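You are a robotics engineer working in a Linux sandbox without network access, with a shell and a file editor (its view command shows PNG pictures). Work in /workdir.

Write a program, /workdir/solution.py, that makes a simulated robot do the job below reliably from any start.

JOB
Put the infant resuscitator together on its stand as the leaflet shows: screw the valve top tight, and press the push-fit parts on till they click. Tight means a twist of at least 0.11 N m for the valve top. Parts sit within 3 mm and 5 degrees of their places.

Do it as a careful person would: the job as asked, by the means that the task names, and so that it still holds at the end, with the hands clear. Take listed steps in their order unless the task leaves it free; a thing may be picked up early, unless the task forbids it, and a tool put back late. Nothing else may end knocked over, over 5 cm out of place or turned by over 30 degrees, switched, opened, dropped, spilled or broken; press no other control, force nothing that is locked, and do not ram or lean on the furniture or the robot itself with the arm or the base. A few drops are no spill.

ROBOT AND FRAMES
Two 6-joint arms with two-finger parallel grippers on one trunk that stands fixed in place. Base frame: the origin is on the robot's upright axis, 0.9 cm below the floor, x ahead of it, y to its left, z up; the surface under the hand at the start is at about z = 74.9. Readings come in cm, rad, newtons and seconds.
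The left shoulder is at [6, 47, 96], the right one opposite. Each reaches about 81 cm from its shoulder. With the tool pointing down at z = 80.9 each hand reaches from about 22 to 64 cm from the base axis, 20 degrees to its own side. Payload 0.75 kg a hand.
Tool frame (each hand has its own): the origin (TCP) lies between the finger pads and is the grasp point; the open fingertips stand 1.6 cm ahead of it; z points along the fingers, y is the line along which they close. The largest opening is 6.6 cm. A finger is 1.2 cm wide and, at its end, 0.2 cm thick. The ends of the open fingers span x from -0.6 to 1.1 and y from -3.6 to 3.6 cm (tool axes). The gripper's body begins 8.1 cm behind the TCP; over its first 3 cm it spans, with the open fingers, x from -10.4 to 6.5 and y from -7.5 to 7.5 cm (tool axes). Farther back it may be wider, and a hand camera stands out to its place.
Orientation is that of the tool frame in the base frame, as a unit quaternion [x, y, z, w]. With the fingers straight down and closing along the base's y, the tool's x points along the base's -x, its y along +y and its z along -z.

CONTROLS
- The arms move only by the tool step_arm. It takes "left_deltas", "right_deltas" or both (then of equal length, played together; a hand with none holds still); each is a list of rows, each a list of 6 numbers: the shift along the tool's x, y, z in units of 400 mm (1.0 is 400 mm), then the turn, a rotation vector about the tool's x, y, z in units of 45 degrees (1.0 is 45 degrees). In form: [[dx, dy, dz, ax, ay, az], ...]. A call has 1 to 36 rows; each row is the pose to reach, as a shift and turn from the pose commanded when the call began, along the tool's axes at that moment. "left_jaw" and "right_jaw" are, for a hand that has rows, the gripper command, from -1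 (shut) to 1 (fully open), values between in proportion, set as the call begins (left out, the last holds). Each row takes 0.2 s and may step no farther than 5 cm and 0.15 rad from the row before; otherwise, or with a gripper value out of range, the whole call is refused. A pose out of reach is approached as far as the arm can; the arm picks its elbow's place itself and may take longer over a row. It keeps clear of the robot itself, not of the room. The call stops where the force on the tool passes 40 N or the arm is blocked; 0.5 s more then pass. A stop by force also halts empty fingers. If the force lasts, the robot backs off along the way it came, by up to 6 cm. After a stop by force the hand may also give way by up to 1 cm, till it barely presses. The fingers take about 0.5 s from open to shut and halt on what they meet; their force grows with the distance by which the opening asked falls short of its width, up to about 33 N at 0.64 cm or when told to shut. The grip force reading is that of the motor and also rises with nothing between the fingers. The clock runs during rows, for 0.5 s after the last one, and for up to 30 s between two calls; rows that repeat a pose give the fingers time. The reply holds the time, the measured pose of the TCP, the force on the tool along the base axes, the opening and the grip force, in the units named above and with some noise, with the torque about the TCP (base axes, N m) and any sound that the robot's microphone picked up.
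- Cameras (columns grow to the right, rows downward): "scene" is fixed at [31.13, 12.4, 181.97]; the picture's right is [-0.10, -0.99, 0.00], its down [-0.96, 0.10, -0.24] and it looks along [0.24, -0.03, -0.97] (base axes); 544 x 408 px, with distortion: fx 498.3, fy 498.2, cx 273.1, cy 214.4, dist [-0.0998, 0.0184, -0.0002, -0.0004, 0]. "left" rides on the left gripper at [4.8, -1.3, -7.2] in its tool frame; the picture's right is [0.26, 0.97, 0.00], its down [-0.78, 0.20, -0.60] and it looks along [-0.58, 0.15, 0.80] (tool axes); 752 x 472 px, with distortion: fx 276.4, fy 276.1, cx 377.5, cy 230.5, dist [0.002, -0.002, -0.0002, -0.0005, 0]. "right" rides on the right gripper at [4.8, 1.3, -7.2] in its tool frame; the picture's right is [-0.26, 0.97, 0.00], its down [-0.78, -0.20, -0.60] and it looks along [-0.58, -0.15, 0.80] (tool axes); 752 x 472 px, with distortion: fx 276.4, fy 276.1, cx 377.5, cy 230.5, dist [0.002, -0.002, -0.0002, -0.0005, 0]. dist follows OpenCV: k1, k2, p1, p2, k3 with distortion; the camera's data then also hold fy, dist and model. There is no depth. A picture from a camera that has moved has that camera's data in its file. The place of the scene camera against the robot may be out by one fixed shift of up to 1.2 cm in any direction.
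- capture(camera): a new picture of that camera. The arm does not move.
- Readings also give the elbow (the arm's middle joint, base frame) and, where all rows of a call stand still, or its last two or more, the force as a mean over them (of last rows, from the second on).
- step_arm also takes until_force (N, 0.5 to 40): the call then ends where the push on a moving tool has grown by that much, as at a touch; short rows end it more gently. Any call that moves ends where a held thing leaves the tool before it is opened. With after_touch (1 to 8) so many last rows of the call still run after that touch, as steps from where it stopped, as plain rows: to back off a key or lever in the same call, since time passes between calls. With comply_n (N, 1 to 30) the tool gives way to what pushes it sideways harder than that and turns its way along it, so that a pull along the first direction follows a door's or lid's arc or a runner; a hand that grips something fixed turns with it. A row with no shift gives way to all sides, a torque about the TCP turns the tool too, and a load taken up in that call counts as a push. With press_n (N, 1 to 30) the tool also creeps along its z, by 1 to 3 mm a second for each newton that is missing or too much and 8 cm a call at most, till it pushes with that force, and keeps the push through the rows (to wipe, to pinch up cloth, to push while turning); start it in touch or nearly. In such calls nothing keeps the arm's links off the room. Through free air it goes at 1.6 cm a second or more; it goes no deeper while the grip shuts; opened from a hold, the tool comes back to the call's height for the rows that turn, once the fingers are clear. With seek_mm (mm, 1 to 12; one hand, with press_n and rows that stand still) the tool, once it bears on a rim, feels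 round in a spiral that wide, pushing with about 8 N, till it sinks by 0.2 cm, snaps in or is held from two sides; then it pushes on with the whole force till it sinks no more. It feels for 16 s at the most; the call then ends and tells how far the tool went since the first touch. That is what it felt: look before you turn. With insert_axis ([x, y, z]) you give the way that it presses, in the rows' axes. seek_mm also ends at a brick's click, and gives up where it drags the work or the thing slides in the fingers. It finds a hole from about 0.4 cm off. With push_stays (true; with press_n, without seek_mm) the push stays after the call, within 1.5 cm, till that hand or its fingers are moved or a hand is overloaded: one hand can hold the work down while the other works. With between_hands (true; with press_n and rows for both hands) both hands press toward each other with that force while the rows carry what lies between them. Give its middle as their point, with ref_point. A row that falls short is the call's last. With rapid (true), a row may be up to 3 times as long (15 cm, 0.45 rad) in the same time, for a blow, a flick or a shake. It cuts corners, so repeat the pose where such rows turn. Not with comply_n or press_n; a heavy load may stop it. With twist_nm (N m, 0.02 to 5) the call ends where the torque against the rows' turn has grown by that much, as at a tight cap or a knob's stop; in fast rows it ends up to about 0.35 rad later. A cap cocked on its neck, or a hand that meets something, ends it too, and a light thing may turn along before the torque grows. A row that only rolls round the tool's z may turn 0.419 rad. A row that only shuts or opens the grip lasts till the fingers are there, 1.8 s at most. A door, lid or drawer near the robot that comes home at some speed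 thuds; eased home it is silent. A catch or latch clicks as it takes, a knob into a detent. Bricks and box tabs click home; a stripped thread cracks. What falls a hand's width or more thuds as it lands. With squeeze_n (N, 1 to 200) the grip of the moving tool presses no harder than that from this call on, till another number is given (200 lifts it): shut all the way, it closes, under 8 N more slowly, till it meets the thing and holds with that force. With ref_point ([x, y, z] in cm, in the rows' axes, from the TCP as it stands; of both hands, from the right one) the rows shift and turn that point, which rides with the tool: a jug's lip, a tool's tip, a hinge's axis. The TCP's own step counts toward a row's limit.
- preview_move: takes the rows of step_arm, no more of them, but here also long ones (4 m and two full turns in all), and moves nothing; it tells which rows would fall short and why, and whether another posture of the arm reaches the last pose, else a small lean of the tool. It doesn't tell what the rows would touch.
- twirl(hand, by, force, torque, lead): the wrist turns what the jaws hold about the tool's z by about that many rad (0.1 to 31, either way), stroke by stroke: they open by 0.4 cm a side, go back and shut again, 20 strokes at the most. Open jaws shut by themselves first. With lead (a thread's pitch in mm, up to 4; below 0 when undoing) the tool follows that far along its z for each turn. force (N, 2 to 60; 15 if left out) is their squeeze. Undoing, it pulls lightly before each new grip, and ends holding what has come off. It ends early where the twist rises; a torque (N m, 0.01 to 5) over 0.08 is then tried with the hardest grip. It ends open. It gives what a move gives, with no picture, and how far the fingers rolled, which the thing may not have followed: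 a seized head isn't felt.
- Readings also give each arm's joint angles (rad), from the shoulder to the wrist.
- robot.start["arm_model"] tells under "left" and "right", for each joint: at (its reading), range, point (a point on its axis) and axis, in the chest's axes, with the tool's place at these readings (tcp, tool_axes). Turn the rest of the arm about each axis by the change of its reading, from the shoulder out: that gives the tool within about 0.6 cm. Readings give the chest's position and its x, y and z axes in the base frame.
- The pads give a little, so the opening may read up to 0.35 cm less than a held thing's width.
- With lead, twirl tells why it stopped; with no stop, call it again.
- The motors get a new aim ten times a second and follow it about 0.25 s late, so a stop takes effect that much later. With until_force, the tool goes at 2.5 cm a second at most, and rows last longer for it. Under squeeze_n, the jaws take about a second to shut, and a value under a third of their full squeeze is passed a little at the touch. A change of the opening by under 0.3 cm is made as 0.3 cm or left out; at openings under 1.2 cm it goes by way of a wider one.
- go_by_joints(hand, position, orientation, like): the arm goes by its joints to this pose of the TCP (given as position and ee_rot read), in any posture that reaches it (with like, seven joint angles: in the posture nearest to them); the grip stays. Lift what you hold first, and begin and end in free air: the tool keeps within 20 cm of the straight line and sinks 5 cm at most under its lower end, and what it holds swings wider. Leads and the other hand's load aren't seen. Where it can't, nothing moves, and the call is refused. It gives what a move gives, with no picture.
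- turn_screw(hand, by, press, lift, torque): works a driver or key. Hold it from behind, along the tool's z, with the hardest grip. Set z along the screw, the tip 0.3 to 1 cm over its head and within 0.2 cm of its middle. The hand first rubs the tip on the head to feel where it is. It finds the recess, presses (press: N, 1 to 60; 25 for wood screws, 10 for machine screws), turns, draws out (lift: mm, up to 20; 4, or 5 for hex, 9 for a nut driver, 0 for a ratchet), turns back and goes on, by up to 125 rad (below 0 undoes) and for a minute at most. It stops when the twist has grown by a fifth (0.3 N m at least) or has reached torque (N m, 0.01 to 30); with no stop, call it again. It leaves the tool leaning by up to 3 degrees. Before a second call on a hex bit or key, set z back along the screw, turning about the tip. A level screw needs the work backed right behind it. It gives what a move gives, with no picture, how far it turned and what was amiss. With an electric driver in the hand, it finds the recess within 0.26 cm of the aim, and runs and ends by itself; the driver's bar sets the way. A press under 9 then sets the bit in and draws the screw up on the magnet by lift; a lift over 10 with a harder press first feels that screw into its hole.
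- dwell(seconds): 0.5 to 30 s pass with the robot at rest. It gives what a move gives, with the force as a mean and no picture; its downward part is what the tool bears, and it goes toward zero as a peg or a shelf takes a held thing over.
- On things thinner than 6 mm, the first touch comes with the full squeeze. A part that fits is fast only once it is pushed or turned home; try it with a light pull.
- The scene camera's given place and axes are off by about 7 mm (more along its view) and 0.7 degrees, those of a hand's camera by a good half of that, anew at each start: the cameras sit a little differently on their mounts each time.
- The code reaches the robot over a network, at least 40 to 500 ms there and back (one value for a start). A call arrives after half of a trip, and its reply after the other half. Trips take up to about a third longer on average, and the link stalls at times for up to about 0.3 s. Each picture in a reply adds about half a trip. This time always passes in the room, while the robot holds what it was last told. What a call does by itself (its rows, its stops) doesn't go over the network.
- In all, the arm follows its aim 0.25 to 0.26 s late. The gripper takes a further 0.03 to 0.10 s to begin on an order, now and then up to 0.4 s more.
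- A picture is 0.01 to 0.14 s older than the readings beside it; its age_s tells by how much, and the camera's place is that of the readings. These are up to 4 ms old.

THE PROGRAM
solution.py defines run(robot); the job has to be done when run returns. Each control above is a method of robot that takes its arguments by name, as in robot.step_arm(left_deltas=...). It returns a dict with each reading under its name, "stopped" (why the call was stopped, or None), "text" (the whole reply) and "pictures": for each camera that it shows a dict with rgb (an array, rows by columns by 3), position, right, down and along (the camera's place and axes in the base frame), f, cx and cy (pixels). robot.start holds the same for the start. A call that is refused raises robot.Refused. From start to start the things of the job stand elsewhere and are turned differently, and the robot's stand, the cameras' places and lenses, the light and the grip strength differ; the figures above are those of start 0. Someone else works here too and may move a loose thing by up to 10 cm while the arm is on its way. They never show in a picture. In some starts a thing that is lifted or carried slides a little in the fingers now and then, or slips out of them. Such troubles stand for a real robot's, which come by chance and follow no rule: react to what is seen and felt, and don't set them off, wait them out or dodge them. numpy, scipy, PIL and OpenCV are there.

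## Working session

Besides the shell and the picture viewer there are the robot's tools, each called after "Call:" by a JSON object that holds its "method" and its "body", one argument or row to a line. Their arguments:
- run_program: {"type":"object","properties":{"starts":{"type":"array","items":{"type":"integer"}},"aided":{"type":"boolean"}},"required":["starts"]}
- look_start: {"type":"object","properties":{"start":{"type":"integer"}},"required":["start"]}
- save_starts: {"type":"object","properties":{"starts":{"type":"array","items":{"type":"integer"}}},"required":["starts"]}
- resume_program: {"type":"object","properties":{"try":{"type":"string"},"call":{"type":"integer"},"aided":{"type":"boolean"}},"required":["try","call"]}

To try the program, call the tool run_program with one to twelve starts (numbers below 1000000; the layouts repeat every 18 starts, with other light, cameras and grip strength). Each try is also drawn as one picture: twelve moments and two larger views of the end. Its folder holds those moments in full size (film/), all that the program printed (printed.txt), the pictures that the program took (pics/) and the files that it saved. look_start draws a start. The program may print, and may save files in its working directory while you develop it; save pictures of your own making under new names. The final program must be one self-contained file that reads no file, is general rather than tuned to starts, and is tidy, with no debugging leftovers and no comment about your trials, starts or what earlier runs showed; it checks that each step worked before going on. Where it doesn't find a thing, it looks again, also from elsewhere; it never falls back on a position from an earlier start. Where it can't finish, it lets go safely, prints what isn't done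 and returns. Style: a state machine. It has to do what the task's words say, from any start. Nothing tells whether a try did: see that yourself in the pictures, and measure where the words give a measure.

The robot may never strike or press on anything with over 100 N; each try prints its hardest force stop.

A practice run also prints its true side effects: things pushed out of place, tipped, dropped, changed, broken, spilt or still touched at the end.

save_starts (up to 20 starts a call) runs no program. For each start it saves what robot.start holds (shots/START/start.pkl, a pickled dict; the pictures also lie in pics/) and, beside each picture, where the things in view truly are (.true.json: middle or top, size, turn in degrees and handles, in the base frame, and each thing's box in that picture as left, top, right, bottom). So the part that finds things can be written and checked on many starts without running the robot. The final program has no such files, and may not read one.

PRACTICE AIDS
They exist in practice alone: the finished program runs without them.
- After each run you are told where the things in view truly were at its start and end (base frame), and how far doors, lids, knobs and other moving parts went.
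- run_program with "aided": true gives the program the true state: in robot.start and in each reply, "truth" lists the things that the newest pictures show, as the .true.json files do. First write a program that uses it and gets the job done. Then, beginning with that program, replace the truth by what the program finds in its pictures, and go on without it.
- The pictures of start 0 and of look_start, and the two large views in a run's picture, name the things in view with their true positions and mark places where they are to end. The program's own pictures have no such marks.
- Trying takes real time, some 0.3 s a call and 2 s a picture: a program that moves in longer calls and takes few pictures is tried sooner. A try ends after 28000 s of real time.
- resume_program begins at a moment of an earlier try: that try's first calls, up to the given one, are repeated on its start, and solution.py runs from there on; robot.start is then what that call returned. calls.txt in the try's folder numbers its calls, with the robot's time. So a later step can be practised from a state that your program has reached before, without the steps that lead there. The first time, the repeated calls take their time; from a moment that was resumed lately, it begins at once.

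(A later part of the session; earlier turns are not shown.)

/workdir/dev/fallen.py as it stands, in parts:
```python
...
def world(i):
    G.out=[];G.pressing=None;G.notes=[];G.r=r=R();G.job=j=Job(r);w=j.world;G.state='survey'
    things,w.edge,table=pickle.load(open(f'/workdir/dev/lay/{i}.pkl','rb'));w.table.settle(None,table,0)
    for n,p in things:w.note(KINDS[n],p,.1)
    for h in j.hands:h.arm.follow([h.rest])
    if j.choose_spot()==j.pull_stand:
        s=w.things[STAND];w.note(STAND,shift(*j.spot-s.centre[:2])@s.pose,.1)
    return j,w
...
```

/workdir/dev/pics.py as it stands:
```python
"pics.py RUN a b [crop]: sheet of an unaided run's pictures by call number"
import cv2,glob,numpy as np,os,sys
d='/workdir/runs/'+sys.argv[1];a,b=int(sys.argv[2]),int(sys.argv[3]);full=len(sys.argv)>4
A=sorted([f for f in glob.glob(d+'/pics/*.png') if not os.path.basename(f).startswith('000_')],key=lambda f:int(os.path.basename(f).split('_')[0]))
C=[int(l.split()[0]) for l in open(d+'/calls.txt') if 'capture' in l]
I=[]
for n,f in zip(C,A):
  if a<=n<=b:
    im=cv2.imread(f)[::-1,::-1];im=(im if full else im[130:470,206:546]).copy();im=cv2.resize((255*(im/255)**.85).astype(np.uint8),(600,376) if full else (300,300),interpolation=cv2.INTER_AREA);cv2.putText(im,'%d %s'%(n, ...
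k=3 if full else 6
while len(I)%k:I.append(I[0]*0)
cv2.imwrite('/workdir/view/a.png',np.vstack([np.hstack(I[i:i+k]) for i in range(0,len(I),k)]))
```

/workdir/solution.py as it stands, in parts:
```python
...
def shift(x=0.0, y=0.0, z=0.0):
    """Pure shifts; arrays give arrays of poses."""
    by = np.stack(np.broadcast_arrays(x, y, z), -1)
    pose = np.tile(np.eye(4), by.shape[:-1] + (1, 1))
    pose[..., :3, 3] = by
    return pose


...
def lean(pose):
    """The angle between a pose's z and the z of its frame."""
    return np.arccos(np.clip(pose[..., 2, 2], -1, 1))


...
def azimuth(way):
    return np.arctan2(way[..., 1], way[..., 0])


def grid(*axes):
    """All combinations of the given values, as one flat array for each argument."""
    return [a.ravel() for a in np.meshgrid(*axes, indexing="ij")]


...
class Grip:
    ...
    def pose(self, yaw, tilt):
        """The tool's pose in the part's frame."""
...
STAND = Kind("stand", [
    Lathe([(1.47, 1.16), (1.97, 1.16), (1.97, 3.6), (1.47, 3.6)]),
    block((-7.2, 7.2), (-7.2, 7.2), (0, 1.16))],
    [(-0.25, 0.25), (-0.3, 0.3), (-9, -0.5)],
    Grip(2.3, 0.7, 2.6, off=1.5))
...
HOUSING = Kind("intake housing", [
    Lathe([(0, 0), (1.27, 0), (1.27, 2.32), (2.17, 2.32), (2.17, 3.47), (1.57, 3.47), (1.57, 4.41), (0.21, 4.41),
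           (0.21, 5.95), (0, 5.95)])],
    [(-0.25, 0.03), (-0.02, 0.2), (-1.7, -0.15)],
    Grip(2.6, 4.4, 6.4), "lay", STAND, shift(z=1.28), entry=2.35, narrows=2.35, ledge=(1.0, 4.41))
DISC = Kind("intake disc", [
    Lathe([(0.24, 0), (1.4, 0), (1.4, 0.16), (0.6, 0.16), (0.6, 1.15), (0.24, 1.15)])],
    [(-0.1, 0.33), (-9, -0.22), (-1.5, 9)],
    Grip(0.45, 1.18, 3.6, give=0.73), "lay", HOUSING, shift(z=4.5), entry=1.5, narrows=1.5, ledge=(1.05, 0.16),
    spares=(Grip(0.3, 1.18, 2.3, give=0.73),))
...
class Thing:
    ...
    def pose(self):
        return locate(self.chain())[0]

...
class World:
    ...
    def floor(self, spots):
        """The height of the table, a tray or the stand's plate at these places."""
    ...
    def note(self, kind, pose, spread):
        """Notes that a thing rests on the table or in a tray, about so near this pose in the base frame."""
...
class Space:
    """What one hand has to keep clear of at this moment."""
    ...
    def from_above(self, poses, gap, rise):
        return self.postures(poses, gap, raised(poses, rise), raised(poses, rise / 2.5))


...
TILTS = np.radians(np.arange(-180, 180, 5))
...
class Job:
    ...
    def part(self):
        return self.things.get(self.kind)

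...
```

```bash
cd /workdir && cat src/b_parts.py; cat src/c_arm.py
```

```text
# ---------------------------------------------------------------------------------------------
# The things of the job
# ---------------------------------------------------------------------------------------------

YAWS = np.radians(np.arange(0, 360, 10))
LYING = spin(Y, np.pi / 2)
DOWN = spin(Y, np.pi)                           # the tool pointing down, closing along y
TIP = np.array([0.26, 0.0, 1.6])                # midway between the fingertips, in the tool frame


def pointing(yaw, tilt):
    """The tool pointing down, then swung forward by tilt toward the bearing yaw."""
    return spin(Z, yaw) @ spin(Y, -np.asarray(tilt)) @ DOWN


@dataclass(eq=False)
class Grip:
    """How a part is held: across its axis, at a height above its foot where it is so wide."""
    height: float
    width: float
    opening: float
    give: float = 0.12          # by how much the fingers close beyond that width, squashing a soft part to an oval
    bite: float = 0.0           # how far the fingertips reach past that place
    off: float = 0.0            # how far beside the axis, where a wall is pinched
    endwise: bool = False       # whether the jaws close along the axis instead
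    inverted: bool = False      # whether the fingers come from the side of the foot

    def misfit(self, gap):
        """Within -1 and 1 for the openings that shut fingers have in this grip."""
        excess = gap - self.width + self.give
        return excess / (0.2 + self.give if excess > 0 else 0.3 + 0.3 * self.give)

    def pose(self, yaw, tilt):
        """The tool's pose in the part's frame."""
        back = shift(*self.bite * UP - TIP)
        if self.endwise:
            return spin(Z, yaw) @ shift(z=self.height) @ LYING @ spin(Z, np.copysign(np.pi / 2, tilt)) @ back
        corner = 0.0 if self.bite else 0.5 * np.abs(np.sin(tilt))
        ahead = 0.4 * self.off * np.sin(tilt)
        place = spin(Z, yaw) @ shift(0, -self.off, self.height) @ spin(Y, np.pi * self.inverted)
        return place @ shift(ahead, 0, corner) @ pointing(0, tilt) @ back


@dataclass(eq=False)
class Kind:
    """A thing's shape, upright with its foot at the origin, and for a part how it is mounted."""
    name: str
    solids: list
    colour: list = None         # the ranges that its tint lies in
    grip: Grip = None
    fit: str = ""               # "push", "lay" or "screw"
    on: "Kind" = None           # what it is mounted on
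    seat: np.ndarray = None     # its pose on that
    entry: float = 0.0          # the heights above the seat where the two begin to overlap,
    narrows: float = 0.0        # where they begin to fit closely
    drop: float = 0.0           # and down to which the fingers bring it
    ledge: tuple = None         # radius and height of a face that the fingertips can press on
    faces: int = 1              # 2 if it lies on its side as readily as it stands
    spares: tuple = ()          # other grips, for awkward places
    capsized: Grip = None       # the grip for when it lies upside down

    def __post_init__(self):
        self.skins = [solid.skin(0.4 if i else np.clip(solid.size / 8, 0.4, 2.0))
                      for i, solid in enumerate(self.solids)]
        self.skin = np.vstack(self.skins)
        self.centre = self.solids[0].centre
        self.size = norm(self.skin - self.centre, axis=1).max()
        self.round = len(self.solids) == 1
        self.rise = self.entry + 1.5 - self.drop
        self.rough = 0.3 if self.size > 12 else 0.015        # how far the shape may be off

    @property
    def steady(self):
        """How far it can lean and still fall back on its foot."""
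        return np.arctan2(self.skin[self.skin[:, 2] < 0.05, 0].max(), self.skin[:, 2].mean())

    def squashed(self, across, width):
        squash = np.eye(4)
        squash[:3, :3] -= np.clip(1 - width / self.grip.width, 0, 0.6) * np.outer(across, across)
        return Kind(self.name, [Lathe(self.solids[0].a, squash)], self.colour)

    def rests(self):
        """For each face that it can lie on, the foot first: its poses on the ground, turned all round."""
        planes, downs = ConvexHull(self.skin - self.skin.mean(0)).equations, [-UP]
        for *down, depth in planes[(-planes[:, 3]).argsort()] if self.fit else []:
            stable = (planes @ np.r_[-depth * np.array(down), 1]).max() < 1e-3
            down = np.array([np.hypot(*down[:2]), 0, down[2]] if self.round else down)
            if stable and (downs @ down).max() < 0.95:
                downs.append(down)
        rests = []
        for x, y, z in downs:
            pose = spin(Y, np.arccos(np.clip(-z, -1, 1))) @ spin(Z, -np.arctan2(y, x))
            pose = shift(*-put(pose, self.centre)[:2], max(-put(pose, self.skin)[:, 2].min(), 0)) @ pose
            turns = 1 if self.round and abs(z) > 0.999 else int(np.clip(8 * self.size, 24, 73))
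            rests.append(spin(Z, np.arange(turns) * 2 * np.pi / turns) @ pose)
        return rests


STAND = Kind("stand", [
    Lathe([(1.47, 1.16), (1.97, 1.16), (1.97, 3.6), (1.47, 3.6)]),
    block((-7.2, 7.2), (-7.2, 7.2), (0, 1.16))],
    [(-0.25, 0.25), (-0.3, 0.3), (-9, -0.5)],
    Grip(2.3, 0.7, 2.6, off=1.5))
SOCKET = Kind("socket", STAND.solids[:1], STAND.colour)
HOUSING = Kind("intake housing", [
    Lathe([(0, 0), (1.27, 0), (1.27, 2.32), (2.17, 2.32), (2.17, 3.47), (1.57, 3.47), (1.57, 4.41), (0.21, 4.41),
           (0.21, 5.95), (0, 5.95)])],
    [(-0.25, 0.03), (-0.02, 0.2), (-1.7, -0.15)],
    Grip(2.6, 4.4, 6.4), "lay", STAND, shift(z=1.28), entry=2.35, narrows=2.35, ledge=(1.0, 4.41))
DISC = Kind("intake disc", [
    Lathe([(0.24, 0), (1.4, 0), (1.4, 0.16), (0.6, 0.16), (0.6, 1.15), (0.24, 1.15)])],
    [(-0.1, 0.33), (-9, -0.22), (-1.5, 9)],
    Grip(0.45, 1.18, 3.6, give=0.73), "lay", HOUSING, shift(z=4.5), entry=1.5, narrows=1.5, ledge=(1.05, 0.16),
    spares=(Grip(0.3, 1.18, 2.3, give=0.73),))
BAG = Kind("bag", [
    Lathe([(0, 5), (1.79, 5), (1.79, 0), (2.0, 0), (2.0, 1.39), (2.56, 2.3), (2.92, 3.3), (3.09, 4.4), (3.08, 8.1),
           (3.02, 9.2), (2.78, 10.2), (1.96, 11.34), (1.96, 11.72), (1.57, 11.72), (1.57, 12.82), (0, 12.82)])],
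    [(-0.25, -0.06), (-0.02, 0.16), (-0.9, 9)],
    Grip(6.5, 6.02, 6.6, give=0.85, bite=1.0), "push", HOUSING, shift(z=3.52), entry=2.5, narrows=1.0,
    ledge=(1.35, 12.82), faces=2,
    spares=tuple(Grip(height, 6.02, 6.6, give=0.85, bite=0.6) for height in (4.3, 6.5, 8.7)))
BODY = Kind("valve body", [
    Lathe([(0, 0), (2.0, 0), (2.0, 2.91), (1.76, 2.91), (1.76, 3.88), (1.53, 3.88), (1.53, 3.44), (0, 3.44)]),
    Lathe([(0, 1.51), (1.0, 1.51), (1.0, 2.6), (0.7, 2.6), (0.7, 3.41), (0, 3.41)], shift(x=5.0)),
    block((1.8, 5.0), (-0.55, 0.55), (1.44, 2.34))],
    [(-9, -0.22), (0.22, 9), (-1.3, 0.1)],
    Grip(1.6, 4.0, 6.2), "push", BAG, shift(z=11.75), entry=1.2, narrows=1.2, ledge=(0.7, 3.44),
    capsized=Grip(1.3, 4.0, 6.2, inverted=True))
LIP = Kind("lip valve", [
    Lathe([(0, 0), (1.4, 0), (1.4, 0.19), (0.75, 0.19), (0.75, 1.61), (0.2, 2.45), (0, 2.45)])],
    [(0.15, 9), (-9, 0.1), (-1.4, 9)],
    Grip(0.75, 1.47, 3.8, give=0.33), "lay", BODY, shift(z=3.46), entry=0.5, narrows=0.5)
TOP = Kind("valve top", [
    Lathe([(0.78, 0), (2.22, 0), (2.22, 1.31), (1.04, 1.31), (1.04, 4.94), (0.78, 4.94)])],
    [(-0.12, 0.15), (-0.35, 0.05), (-0.9, 0.1)],
    Grip(0.35, 4.45, 6.4), "screw", BODY, shift(z=2.98), entry=3.0, narrows=1.05, drop=0.5,
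    capsized=Grip(0.9, 4.45, 6.4, inverted=True))
RING = Kind("membrane ring", [
    Lathe([(1.17, 0), (1.9, 0), (1.9, 0.1), (1.43, 0.1), (1.43, 1.06), (1.17, 1.06)])],
    [(-9, -0.24), (-9, 0.07), (-1.5, 0)],
    Grip(0.55, 0.4, 1.8, off=1.25), "lay", TOP, shift(z=1.35), entry=3.6, narrows=3.6, drop=3.15, ledge=(1.7, 0.1),
    capsized=Grip(0.6, 0.9, 2.2, off=1.48, inverted=True))
DIVERTER = Kind("exhaust diverter", [
    Lathe([(1.12, 1.4), (2.0, 1.4), (2.0, 0), (2.25, 0), (2.25, 1.6), (1.12, 1.6)]),
    Lathe([(0.52, 2.1), (0.65, 2.1), (0.65, 3.33), (0.52, 3.33)], shift(z=0.8) @ LYING)],
    [(-0.15, 0.05), (-0.08, 0.14), (-0.4, 9)],
    Grip(0.4, 4.5, 6.4), "push", TOP, shift(z=1.45), entry=3.6, narrows=2.2, ledge=(1.75, 1.6),
    capsized=Grip(1.1, 4.5, 6.4, inverted=True))
MASK = Kind("face mask", [
    Lathe([(1.24, 0), (1.51, 0), (1.51, 1.48), (2.43, 2.5), (2.8, 3.23), (2.8, 3.68), (2.55, 4), (2.08, 4),
           (1.77, 3.68), (1.77, 3.2), (1.24, 1.9)])],
    [(-0.42, -0.15), (0.02, 0.22), (-1.1, 9)],
    Grip(2.6, 5.55, 6.6, give=2.9), "push", TOP, shift(z=3.1), entry=1.9, narrows=1.8, ledge=(2.3, 4.0),
    capsized=Grip(3.6, 5.55, 6.6, give=2.9, inverted=True))
LIMITER = Kind("pressure limiter", [
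    Lathe([(0, 1.2), (0.78, 1.2), (0.78, 0), (1.02, 0), (1.03, 2.34), (0.37, 2.34), (0.37, 2.8), (0, 2.8)])],
    [(0.25, 9), (-0.7, 9), (-1.3, 9)],
    Grip(1.4, 2.05, 3.4, bite=0.4), "push", BODY, shift(5.0, 0, 2.57), entry=0.85, narrows=0.85,
    faces=2, spares=(Grip(1.4, 2.8, 4.2, bite=0.55, endwise=True),))
LIMITER_KNOB = Lathe([(0, 2.45), (0.28, 2.45), (0.28, 2.72), (0, 2.72)]).skin(0.08)
END_FOR_END = shift(z=2.34) @ spin(X, np.pi)    # leaves the limiter's barrel where it is
LEAFLET_ORDER = [HOUSING, DISC, BAG, BODY, LIP, TOP, RING, DIVERTER, MASK, LIMITER]

MAT = 0.8                       # the height of a tray's floor
TRAY = Kind("tray", [block((-11.6, 11.6), (-10.6, 10.6), (0, MAT))]
            + [block((11.6 * s, 12 * s), (-10.3, 10.3), (0, 1.4)) for s in (-1, 1)]
            + [block((-11.3, 11.3), (10.6 * s, 11 * s), (0, 1.4)) for s in (-1, 1)],
            [(-0.55, -0.18), (0.13, 0.35), (-0.6, 9)])
LEAFLET = Kind("leaflet", [Hull([(x, y, z) for x, z in ((-9.65, 0), (4.2, 26.5), (9.65, 0)) for y in (-21, 21)])])
LEAFLET_RULES = (0, 0.335, 0.625, 0.915, 1)     # how far up its face the edges and printed lines run


# ---------------------------------------------------------------------------------------------
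# The arms
# ---------------------------------------------------------------------------------------------

OPEN = 6.6
GENTLY = 6                                                       # the squeeze of a first touch, N
STIFFNESS = np.array([80, 280, 250, 90, 140, 12]) * 100.0        # of the joints, N cm a rad
FRICTION = np.array([2, 12.5, 7, 3.5, 3, 1.5]) / 1000           # by how much a moving joint trails its aim
LEVERS = np.array([55, 50, 35, 15, 22, 8])                       # about how far each joint swings the gripper, cm a rad
# Cuts through a finger: z, least x, most x, inner y, outer y at the least x and at the most x.
FINGER = [(1.6, -0.224, 0.746, 0.0, 0.165, 0.165), (-2.5, -1.683, 1.562, 0.398, 1.6, 1.979),
          (-3.6, -2.1, 2.0, 0.5, 2.0, 2.9), (-4.8, -2.5, 2.2, 0.6, 2.4, 3.1), (-6.5, -2.6, 2.0, 0.8, 2.6, 2.6),
          (-9.0, -2.6, 2.2, 0.8, 3.0, 3.0)]


def finger_piece(cuts, gap, side, margin=0.0):
    corners = [(x, side * (y + gap / 2), z) for z, x0, x1, inner, outer0, outer1 in cuts
               for x, y in ((x0, inner), (x1, inner), (x0, outer0), (x1, outer1))]
    return Hull(corners, margin)


class Trouble(Exception):
    """A step did not work."""


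class Hopeless(Trouble):
    """Trying again would not help."""


class Arm:
    """One arm: its geometry, its last readings and its motion.

    Joint angles are those of the right arm; the left one's are mirrored to match.  The motors are
    aimed past the wanted angles by the lag that friction and weight were last seen to cause.
    """

    def __init__(self, link, side):
        self.link, self.side = link, side
        self.mirror = np.array([-1, 1, 1, -1, 1, -1]) if side == "left" else np.ones(6)
        model = link.reply["arm_model"][side]
        shoulder, elbow, wrist = np.array(model["point"])[[1, 3, 5]]
        self.shoulder = shoulder + link.reply["chest position"]
        self.upper, self.fore, self.hand = norm(elbow - shoulder), norm(wrist - elbow), norm(model["tcp"] - wrist)
        self.q = self.canonical(model["at"])
        self.crook = wrap(np.arctan2((elbow - shoulder) @ spin(Z, self.q[0])[:3, 0], (elbow - shoulder)[2]) - self.q[1])
        self.low, self.high = np.delete(model["range"], 2, 0).T + [[0.07], [-0.07]]
        self.low[2] = self.crook + 0.22
        self.aim, self.way, self.anchored = self.q.copy(), np.zeros(6), False
        self.trim, self.friction, self.urge = np.zeros(6), FRICTION.copy(), np.zeros(6)
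        self.gap, self.grip_force, self.gripping = link.reply[side + "_finger_gap"], 0.0, False

    def canonical(self, angles):
        return np.delete(angles, 2) * self.mirror

    def read(self, reply):
        """Takes in a reply; the position is given more finely than the angles and refines them."""
        q = self.canonical(reply[self.side + "_joint angles"])
        rates = self.rates(q)[:3]
        miss = reply[self.side + "_position"] - self.fk(q)[:3, 3]
        q += (rates.T @ np.linalg.solve(rates @ rates.T + 400 * np.eye(3), miss)).clip(-6e-4, 6e-4)
        self.q, self.way = q, (self.way + (q - self.q) / 0.002).clip(-1, 1)
        self.gap, self.grip_force = reply[self.side + "_finger_gap"], reply[self.side + "_grasp_force"]

    def links(self, q):
        """The frame after each joint, and the tool's."""
        q = np.moveaxis(q, -1, 0)
        return list(itertools.accumulate([
            shift(*self.shoulder) @ spin(Z, q[0]),
            spin(Y, q[1] + self.crook),
            shift(z=self.upper) @ spin(Y, q[2] - self.crook - np.pi / 2),
            shift(x=self.fore) @ spin(X, q[3]),
            spin(Y, q[4]),
            spin(X, q[5]),
            shift(x=self.hand) @ LYING], np.matmul))

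    def fk(self, q):
        return self.links(q)[-1]

    def rates(self, q, point=None):
        """How each joint shifts a point that rides with the tool (else the TCP), and turns the tool."""
        links = np.array(self.links(q))
        axes = links[np.arange(6), :3, [Z, Y, Y, X, Y, X]]
        point = links[-1, :3, 3] if point is None else point
        return np.hstack([np.cross(axes, point - links[:6, :3, 3]), axes]).T

    def ik(self, pose, like):
        """Joint angles for tool poses, with the wrist flipped the way that is nearer to like."""
        x, y, z = np.moveaxis(pose[..., :3, 3] - self.hand * pose[..., :3, 2] - self.shoulder, -1, 0)
        span = x * x + y * y + z * z
        bend = np.arccos(((span - self.upper ** 2 - self.fore ** 2) / (2 * self.upper * self.fore)).clip(-1, 1))
        rise = np.arctan2(self.fore * np.sin(bend), self.upper + self.fore * np.cos(bend))
        waist, upper = np.arctan2(y, x), np.arctan2(np.hypot(x, y), z) - rise
        w = spin(Y, np.pi / 2 - upper - bend) @ spin(Z, -waist) @ pose @ LYING.T
        q = np.stack([waist, upper - self.crook, bend + self.crook, np.arctan2(w[..., 1, 0], -w[..., 2, 0]),
                      np.arccos(w[..., 0, 0].clip(-1, 1)), np.arctan2(w[..., 0, 1], w[..., 0, 2])], -1)
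        flipped = wrap(q * [1, 1, 1, 1, -1, 1] + np.pi * np.array([0, 0, 0, 1, 0, 1]))
        return np.where(norm(flipped - like, axis=-1, keepdims=True) < norm(q - like, axis=-1, keepdims=True),
                        flipped, q)

    def anchor(self):
        """Makes the pose that rows count from a known one, by going to where the tool is, unless that is refused."""
        self.trim, self.urge, self.anchored = np.zeros(6), np.zeros(6), False
        aim = self.q + self.sag(self.q)
        pose = self.fk(aim)
        with contextlib.suppress(Trouble):
            self.link.call("go_by_joints", hand=self.side, position=pose[:3, 3].tolist(),
                           orientation=Rotation.from_matrix(pose[:3, :3]).as_quat().tolist(),
                           like=np.insert(aim * self.mirror, 2, 0).tolist())
            self.aim, self.anchored = aim, True

    def drive(self, aims, jaw=None, **options):
        """Aims the motors at each of these joint angles in turn; returns why it was stopped, if it was."""
        if jaw is not None:
            self.gripping = jaw == 0
            options[self.side + "_jaw"] = float(np.clip(2 * jaw / OPEN - 1, -1, 1))
        steps = []
        for a, b in zip([self.aim, *aims], aims):
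            step = between(self.fk(a), self.fk(b))
            steps += list(np.linspace(a, b, int(max(norm(step[:3]) / 4.8, norm(step[3:]) / 0.144)) + 2)[1:])
        for part in np.array_split(np.array(steps), (len(steps) + 35) // 36):
            start = self.fk(self.aim)
            rows = [(between(start, pose) / np.repeat([40, np.pi / 4], 3)).tolist() for pose in self.fk(part)]
            reply = self.link.call("step_arm", **{self.side + "_deltas": rows}, **options)
            stopped = reply["stopped"] or ("out of reach" if "out of reach" in reply["text"] else None)
            if stopped:
                self.aim = self.q.copy()
                self.anchor()
                return stopped
            self.aim = part[-1].copy()
        return None

    def glide(self, aim, rows=3):
        return self.drive(np.linspace(self.aim, aim, rows + 1)[1:])

    def sag(self, q):
        """By how much the motors must be aimed off to stand at q, friction aside."""
        upper_arm, forearm = np.sin(q[1] + self.crook), np.sin(q[1] + q[2])
        return self.trim - np.array([0, 0.0115 * upper_arm + 0.011 * forearm, 0.011 * forearm, 0, 0.001, 0])

    def follow(self, path, pace=1.0, free=True, **options):
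        """Moves along a path of joint angles, easing in and out; in free air the miss trims the aim."""
        path = np.vstack([self.q, path])
        steps = np.abs(np.diff(path, axis=0))
        rows = np.maximum(steps @ LEVERS / 4.2, steps.sum(1) / 0.135) / pace
        count = int(1.25 * rows.sum()) + 2
        speed = np.minimum(np.minimum(np.arange(count) + 1, count - np.arange(count)), max(0.2 * count, 1))
        along = np.cumsum(speed) / speed.sum() * rows.sum()
        aims, last, keen = [], self.q, np.full(6, 0.5)
        for q in np.stack([np.interp(along, np.r_[0, rows.cumsum()], joint) for joint in path.T], 1):
            moving = np.abs(q - last) > 0.25 * FRICTION
            self.urge = np.where(moving, np.sign(q - last), self.urge)
            last, keen = np.where(moving, q, last), np.maximum(keen, moving)
            aims.append(q + self.sag(q) + keen * self.urge * self.friction)
        stopped = self.drive(aims + aims[-1:], **options)
        if stopped:
            raise Trouble(f"the {self.side} arm was stopped: {stopped}")
        if free:
            if np.abs(path[-1] - self.q).max() > 0.05:
                raise Trouble(f"something is in the {self.side} arm's way")
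            miss = (path[-1] - self.q).clip(-0.01, 0.01)
            self.trim = (self.trim + 0.3 * miss).clip(-0.025, 0.025)
            self.friction += 0.15 * miss * self.urge * (np.abs(path[-1] - path[-2]) > 0.008)
            self.friction = self.friction.clip(0.4 * FRICTION, 1.8 * FRICTION)

    def set_jaw(self, opening, squeeze=200.0):
        stopped = self.drive([self.aim] * (5 if squeeze >= 30 else 12), jaw=opening, squeeze_n=squeeze)
        if stopped:
            self.drive([self.aim] * 8, jaw=opening, squeeze_n=squeeze)


class Link:
    """The calls to the robot; keeps both arms' readings up to date and counts the clicks that are heard."""

    def __init__(self, robot):
        self.robot, self.reply, self.clicks, self.pops = robot, robot.start, 0, 0
        self.arms = [Arm(self, "left"), Arm(self, "right")]

    def call(self, name, **arguments):
        try:
            self.reply = getattr(self.robot, name)(**arguments)
        except self.robot.Refused as refusal:
            raise Trouble(f"{name} was refused: {refusal}") from refusal
        self.listen(self.reply)
        for arm in self.arms:
            arm.read(self.reply)
        return self.reply

    def picture(self, camera):
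        reply = self.robot.capture(camera=camera)
        self.listen(reply)
        return reply["pictures"][camera]

    def listen(self, reply):
        """A push fit snaps as it goes home, and pops if it comes loose again."""
        heard = str(reply.get("heard", ""))
        self.clicks += heard.count("snap") - heard.count("pop")
        self.pops += heard.count("pop")
```

```bash
cd /workdir && cmp solution.py dev/final_v5.py && echo same; cat build.py; cat dev/sim.py | head -80; ls dev/main.py; cat dev/ed.py
```

```text
same
import glob,sys,re
src=''.join(open(f).read() for f in sorted(glob.glob('/workdir/src/?_*.py')))
open('/workdir/dev/main.py','w').write(src)
if 'final' in sys.argv: open('/workdir/solution.py','w').write(re.sub(r'(?m)^ *dbg\(.*\n','',src))
else: open('/workdir/solution.py','w').write("import sys; sys.path.insert(0,'/workdir/dev')\nfrom harness import run\n")
print(src.count('\n'),'lines')
"sim.py 'layouts' 'seeds' [v]: the state machine on a kinematic stand-in; seed>0 moves parts, seed>=100 also tips them"
import sys;sys.path.insert(0,'/workdir/dev')
import os,main,lib,pickle,time,traceback,multiprocessing as mp
from main import *
np.set_printoptions(precision=2,suppress=True,linewidth=220)
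KINDS={k.name:k for k in vars(main).values() if isinstance(k,Kind)}
S=pickle.load(open('/workdir/runs/026_start42/log.pkl','rb'))[3]
for p in S['pictures'].values():p['rgb']=lib.rgb(p).astype(np.float32)
V='v' in sys.argv
class G:pass
main.dbg=lambda *a:(a[0] is not None and isinstance(a[0],str) and a[0]=='way' and G.notes.append('way%s:%s'%(a[1:],G.state)),V and print('    dbg',*a));main.truth=lambda k:''
main.print=lambda *a:(G.out.append(a[0]),V and print(*a))
class R:
    start=S;Refused=KeyError
    def __init__(s):s.k=Link(s);s.o=dict(S,pictures={});s.n=0
    def capture(s,camera):return dict(pictures={camera:S['pictures'][camera]})
    def go_by_joints(s,hand,**kw):
        for a in s.k.arms:
            if a.side==hand:a.aim=a.q+a.sag(a.q)
        return dict(s.o)
    def dwell(s,**kw):return dict(s.o)
    def step_arm(s,**kw):
        s.n+=1;j=G.job;heard=''
        for a in s.k.arms:
            T=a.fk(a.aim);last=T
            for r in kw.get(a.side+'_deltas',[]):
                P=T@change(np.array(r)*np.repeat([40,np.pi/4],3));d=between(last,P);last=P;assert norm(d[:3])<5 and norm(d[3:])<.15,d
                a.aim=a.ik(P,a.aim);a.q=np.clip(a.q,a.aim-a.sag(a.aim)-FRICTION,a.aim-a.sag(a.aim)+FRICTION)
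                if G.pressing:a.q=G.pressing[a.side]
            if a.side+'_jaw' in kw:
                g=(kw[a.side+'_jaw']+1)*3.3
                s.o[a.side+'_finger_gap']=g or {'hold_body':4,'squeeze_home':3.9,'pull_stand':.5,'square_up':2}.get(G.state) or (lambda g:g.width-g.give)((j.kind.capsized if lean(j.part.pose)>2.4 and j.kind.capsized else G.grip) if G.state=='pick' else j.kind.grip);s.o[a.side+'_grasp_force']=30*(not g)
            s.o[a.side+'_joint angles']=np.insert(a.q*a.mirror,2,0);s.o[a.side+'_position']=a.fk(a.q)[:3,3]
            s.o[a.side+'_torque']=[0,0,.3*(j.tries['stroke',5]>1)]
        if G.state=='screw':j.part.settle(j.things[BODY],j.seat,[.03]*6)
        if G.pressing and j.kind.fit=='push' and G.state in('press_home','squeeze_home'):heard='snap'
        return dict(s.o,heard=heard)
_close=Hand.touch
def close(s,grip):G.grip=grip;_close(s,grip)
Hand.touch=close
_press=Hand.press
def press(s,*a):G.pressing={x.side:x.q.copy() for x in G.r.k.arms};_press(s,*a);G.pressing=None
Hand.press=press
def measure(w,pic,thing,strict=False):
    pose=inv(pic.pose)@thing.pose
    if put(pose,thing.kind.centre)[2]<2:return Fit(pose)
    o=Outline(pic,thing.kind,pose,w.screens(pic,thing),2.);return Fit(pose,.7*(o.enough and o.share>.15),o.share)
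World.measure=measure;World.measure_above=World.mind_hollow=World.mind_spout=World.mind_knob=lambda *a:False
Job.sees=lambda s,hand,thing,*o:s.world.measure(hand.look(),thing).seen
def new(s,owner,spread,c=0):s.current[owner]=u=Unknown();return u
Estimate.new=new
def find_all(s,parts):
    for k in parts:
        if k not in s.world.things:s.world.note(k,G.poses[k],.1)
Search.find_all=find_all;Search.find_stand=lambda s:None
_post=Space.postures
def postures(s,poses,gap,*way):
    G.plan=(s,poses,gap,way);return _post(s,poses,gap,*way)
Space.postures=postures
def why():
    s,poses,gap,way=G.plan;a=s.hand.arm;best=[]
    for wr in(900,-900):
        q=a.ik(poses,np.array([0,0,0,0,wr,0]));Q=np.array([q]+[a.ik(p,q) for p in way]);ok=(np.minimum(Q-a.low,a.high-Q).min((0,2))>0)&(abs(q[:,3])<2)
        if ok.any():
            c=s.clearance(Q[:,ok],gap)
            for i in c.min(0).argsort()[-int(os.environ.get("N",2)):]:
                q=Q[:,ok][c[:,i].argmin(),i];C,R=s.hand.balls(q,gap,s.load);d,k=s.cloud.query(C);b=(np.minimum(d,C[:,2]-s.world.floor(C))-R).argmin()
                print('   why',s.hand.side,ok.sum(),c[:,i],'ball',put(inv(a.fk(q)),C[b]),'at',s.cloud.data[k[b]],'q',q,'lean %.0f'%np.degrees(np.pi-lean(a.fk(q))))
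def one(a):
    i,seed=a;G.out=[];G.pressing=None;G.r=r=R();G.job=j=Job(r);w=j.world;G.state='survey';t0=time.process_time()
    things,w.edge,table=pickle.load(open(f'/workdir/dev/lay/{i}.pkl','rb'));w.table.settle(None,table,0)
    for n,p in things:w.note(KINDS[n],p,.1)
    rng=np.random.default_rng(a)
    for k in LEAFLET_ORDER if seed else []:
        p=w.things[k].pose;c=w.things[k].centre;w.forget(k);cloud=cKDTree(np.vstack([put(t.pose,np.vstack(t.kind.skins[t.kind is TRAY:]))[:,:2] for t in w.everything]))
        for _ in range(30):
            P=shift(*spin(Z,rng.uniform(0,7))[:2,0]*rng.uniform(0,10))@shift(*c)@spin(Z,rng.uniform(0,7))@shift(*-c)@p;cc=put(P,k.centre)
            if seed>=100:R_=k.rests[rng.integers(len(k.rests))];P=shift(*cc[:2],w.floor(cc))@R_[rng.integers(len(R_))]
            if w.floor(cc)==w.floor(c) and w.inland(cc)>5 and cloud.query(put(P,k.skin)[:,:2])[0].min()>1.2:p=P;break
        w.note(k,p,.1)
dev/main.py
import re,glob
def sub(old,new,count=1):
    F=[f for f in glob.glob('/workdir/src/?_*.py')+['/workdir/dev/harness.py'] if old in open(f).read()]
    assert len(F)==1,(F,old);s=open(F[0]).read();assert count==0 or s.count(old)==count,(s.count(old),old);open(F[0],'w').write(s.replace(old,new))
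def fn(file,name,new):
    "replace a def (with its decorators) in src/<file>_*.py"
    f=glob.glob(f'/workdir/src/{file}_*.py')[0];L=open(f).read().split('\n')
    I=[i for i,l in enumerate(L) if re.match(rf'\s*(def|class) {name}\b',l)];assert len(I)==1,(name,I)
    i=I[0];ind=len(L[i])-len(L[i].lstrip());j=i+1
    while j<len(L) and (not L[j].strip() or len(L[j])-len(L[j].lstrip())>ind):j+=1
    if new.strip():
        while not L[j-1].strip():j-=1
    while L[i-1].strip().startswith('@'):i-=1
    open(f,'w').write('\n'.join(L[:i]+(new.strip('\n').split('\n') if new.strip() else [])+L[j:]))
```

```bash
cd /workdir && grep -n "stopped\|left the tool" runs/057_start265/calls.txt | head; awk '$2>230 && $2<330' runs/057_start265/calls.txt | tr '\n' ';'; python dev/pics.py 057_start265 95 140 full
```

```text
82 231.7 s step_arm;83 233.5 s step_arm;84 235.3 s step_arm;85 237.1 s step_arm;86 238.9 s step_arm;87 240.7 s step_arm;88 241.9 s step_arm;89 243.7 s step_arm;90 246.3 s step_arm;91 249.3 s step_arm;92 249.4 s capture;93 256.7 s step_arm;94 262.1 s step_arm;95 262.2 s capture;96 270.1 s step_arm;97 270.2 s capture;98 273.0 s step_arm;99 273.1 s capture;100 274.4 s step_arm;101 275.6 s step_arm;102 278.6 s step_arm;103 279.8 s step_arm;104 281.0 s step_arm;105 285.6 s step_arm;106 287.2 s step_arm;107 290.6 s step_arm;108 290.7 s capture;109 297.1 s step_arm;110 297.9 s go_by_joints;111 298.7 s go_by_joints;112 299.5 s go_by_joints;113 304.4 s step_arm;114 309.2 s step_arm;115 317.3 s step_arm;116 317.4 s capture;117 325.4 s step_arm;
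```

View /workdir/view/a.png

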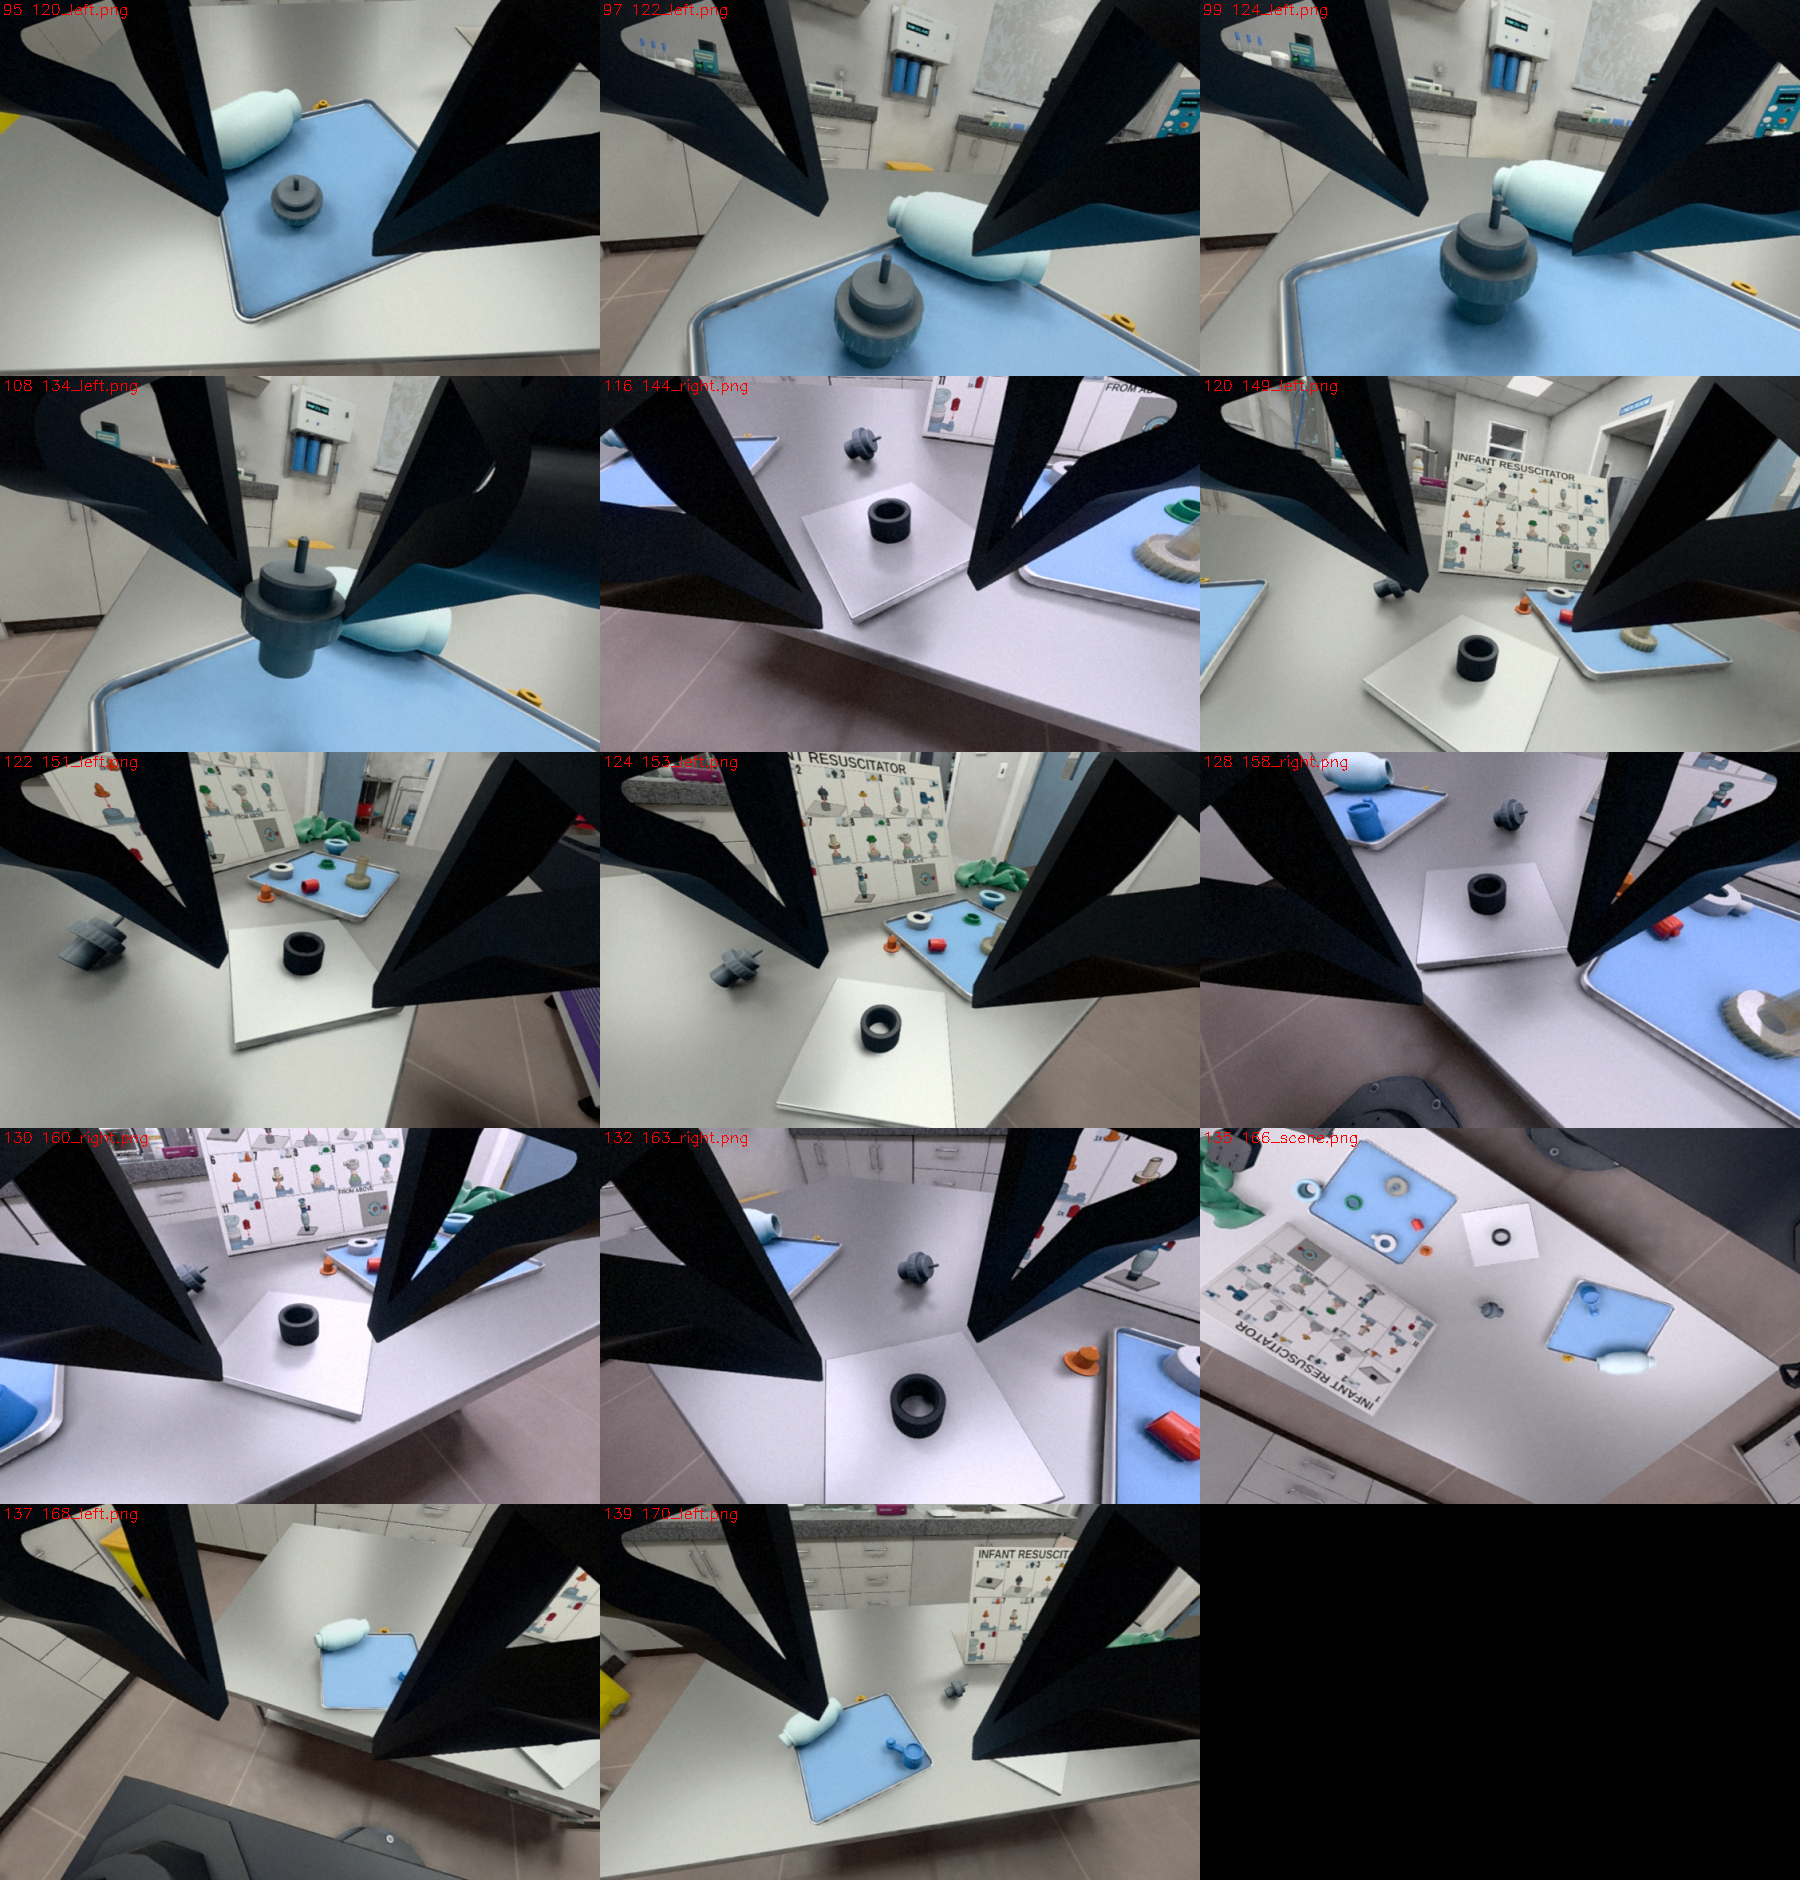

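```bash
cd /workdir && python build.py final && cmp solution.py dev/final_v5.py && cat > dev/f265.py <<'E'
from fallen import *
j,w=world(13);d=w.things[DISC].centre-[66.4,23.6,0];print(d,w.things[STAND].centre,w.table.pose[2,3])
a=j.hands[0].arm;print(a.upper,a.fore,a.hand,a.shoulder,a.low,a.high,a.crook)
c=np.array([62.8,-0.4,0])
for f,R_ in enumerate(HOUSING.rests):
  print('face',f,np.degrees(lean(R_[0])))
  for P in R_[::2]:
    P=shift(*c[:2],w.floor(c))@P;w.note(HOUSING,P,.1);out=[]
    for h in j.hands:
        g=HOUSING.grip;pose=j.part.pose
        yaw, tilt = grid(np.radians(np.arange(0, 360, 5)) + np.arctan2(pose[2, 1], pose[2, 0]), TILTS)
        holds=g.pose(yaw,tilt);sl=np.abs((pose@holds)[:,2,1]);L=np.pi-lean(pose@holds);fair=(sl<.66)&(L<1.6)
        q,cost=Space(h,[j.part],bare=j.part).from_above(pose@holds[fair],g.opening,5)
        ok=np.isfinite(cost);out.append((ok.sum(),np.round(L[fair][ok].min(initial=9),2),np.round(L[fair][ok].max(initial=0),2)))
    print('%4.0f'%np.degrees(azimuth(P[:3,2])),*[(int(a),float(b),float(c_)) for a,b,c_ in out])
E
cd dev && OMP_NUM_THREADS=1 python f265.py
```

```text
2579 lines
[-0.14 -0.32 74.27] [44.15 -7.42 76.07] 73.70681628627653
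30.58500613045549 30.00352812587213 19.982915202742568 [ 6.   47.02 96.01] [-2.98 -1.75  0.42 -2.98 -1.76 -2.98] [2.98 1.15 3.04 2.98 2.13 2.98] 0.19581768661276966
face 0 0.0
   0 (10, 0.96, 1.13) (14, 0.87, 1.05)
face 1 68.6985718865372
   0 (0, 9.0, 0.0) (6, 0.94, 1.07)
  29 (0, 9.0, 0.0) (6, 0.91, 1.04)
  58 (0, 9.0, 0.0) (3, 0.93, 0.99)
  86 (0, 9.0, 0.0) (5, 0.93, 1.0)
 115 (0, 9.0, 0.0) (0, 9.0, 0.0)
 144 (0, 9.0, 0.0) (0, 9.0, 0.0)
 173 (0, 9.0, 0.0) (0, 9.0, 0.0)
-158 (0, 9.0, 0.0) (0, 9.0, 0.0)
-130 (0, 9.0, 0.0) (6, 0.92, 1.06)
-101 (0, 9.0, 0.0) (0, 9.0, 0.0)
 -72 (0, 9.0, 0.0) (0, 9.0, 0.0)
 -43 (0, 9.0, 0.0) (0, 9.0, 0.0)
 -14 (0, 9.0, 0.0) (2, 0.93, 0.99)
face 2 90.0
   0 (0, 9.0, 0.0) (0, 9.0, 0.0)
  29 (0, 9.0, 0.0) (11, 0.9, 1.12)
  58 (0, 9.0, 0.0) (4, 0.92, 0.98)
  86 (0, 9.0, 0.0) (0, 9.0, 0.0)
 115 (0, 9.0, 0.0) (0, 9.0, 0.0)
 144 (0, 9.0, 0.0) (0, 9.0, 0.0)
 173 (0, 9.0, 0.0) (0, 9.0, 0.0)
-158 (0, 9.0, 0.0) (10, 0.92, 1.12)
-130 (0, 9.0, 0.0) (1, 0.97, 0.97)
-101 (0, 9.0, 0.0) (0, 9.0, 0.0)
 -72 (0, 9.0, 0.0) (0, 9.0, 0.0)
 -43 (0, 9.0, 0.0) (0, 9.0, 0.0)
 -14 (0, 9.0, 0.0) (0, 9.0, 0.0)
face 3 122.65410144678177
   0 (0, 9.0, 0.0) (0, 9.0, 0.0)
  29 (0, 9.0, 0.0) (29, 0.86, 1.09)
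  58 (0, 9.0, 0.0) (0, 9.0, 0.0)
  86 (0, 9.0, 0.0) (0, 9.0, 0.0)
 115 (0, 9.0, 0.0) (0, 9.0, 0.0)
 144 (0, 9.0, 0.0) (0, 9.0, 0.0)
 173 (0, 9.0, 0.0) (2, 0.95, 1.02)
-158 (0, 9.0, 0.0) (5, 0.93, 1.04)
-130 (0, 9.0, 0.0) (3, 0.92, 0.95)
-101 (0, 9.0, 0.0) (5, 0.9, 1.05)
 -72 (0, 9.0, 0.0) (0, 9.0, 0.0)
 -43 (31, 0.94, 1.09) (0, 9.0, 0.0)
 -14 (0, 9.0, 0.0) (0, 9.0, 0.0)
face 4 180.0
   0 (9, 0.96, 1.13) (14, 0.87, 1.05)
```

```bash
cd /workdir && for r in 029 030 032 033 035 036 037 038 048 052 053 057; do grep -H "left the tool\|left the fingers\|did not come along" runs/${r}_*/printed.txt | cut -c6-130; done; ls -d runs/{029,030,032,033,035,036,037,038,048,052,053,057}_* | wc -l; ls runs/057_start265/film
```

```text
029_start49/printed.txt:pick: the intake disc did not come along
029_start50/printed.txt:align: the right arm was stopped: stopped in row 28 (right hand): the held thing left the tool; the c
029_start51/printed.txt:pick: the left arm was stopped: stopped in row 14 (left hand): the held thing left the tool; the comm
030_start70/printed.txt:carry: the right arm was stopped: stopped in row 21 (right hand): the held thing left the tool; the c
032_start64/printed.txt:pick: the right arm was stopped: stopped in row 10 (right hand): the held thing left the tool; the co
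032_start64/printed.txt:align: the membrane ring has left the fingers
033_start89/printed.txt:pick: the left arm was stopped: stopped in row 11 (left hand): the held thing left the tool; the comm
036_start203/printed.txt:carry: the left arm was stopped: stopped in row 21 (left hand): the held thing left the tool; the co
036_start205/printed.txt:pick: the intake disc did not come along
036_start210/printed.txt:insert: the left arm was stopped: stopped in row 3 (left hand): the held thing left the tool; the co
048_start223/printed.txt:carry: the left arm was stopped: stopped in row 11 (left hand): the held thing left the tool; the co
053_start247/printed.txt:carry: the left arm was stopped: stopped in row 16 (left hand): the held thing left the tool; the co
057_start265/printed.txt:carry: the left arm was stopped: stopped in row 24 (left hand): the held thing left the tool; the co
144
00_0s.png
01_31s.png
02_122s.png
03_185s.png
04_297s.png
05_415s.png
06_688s.png
07_912s.png
08_1091s.png
09_1304s.png
10_1567s.png
11_1761s.pnggrep: runs/037_*/printed.txt: No such file or directory
```

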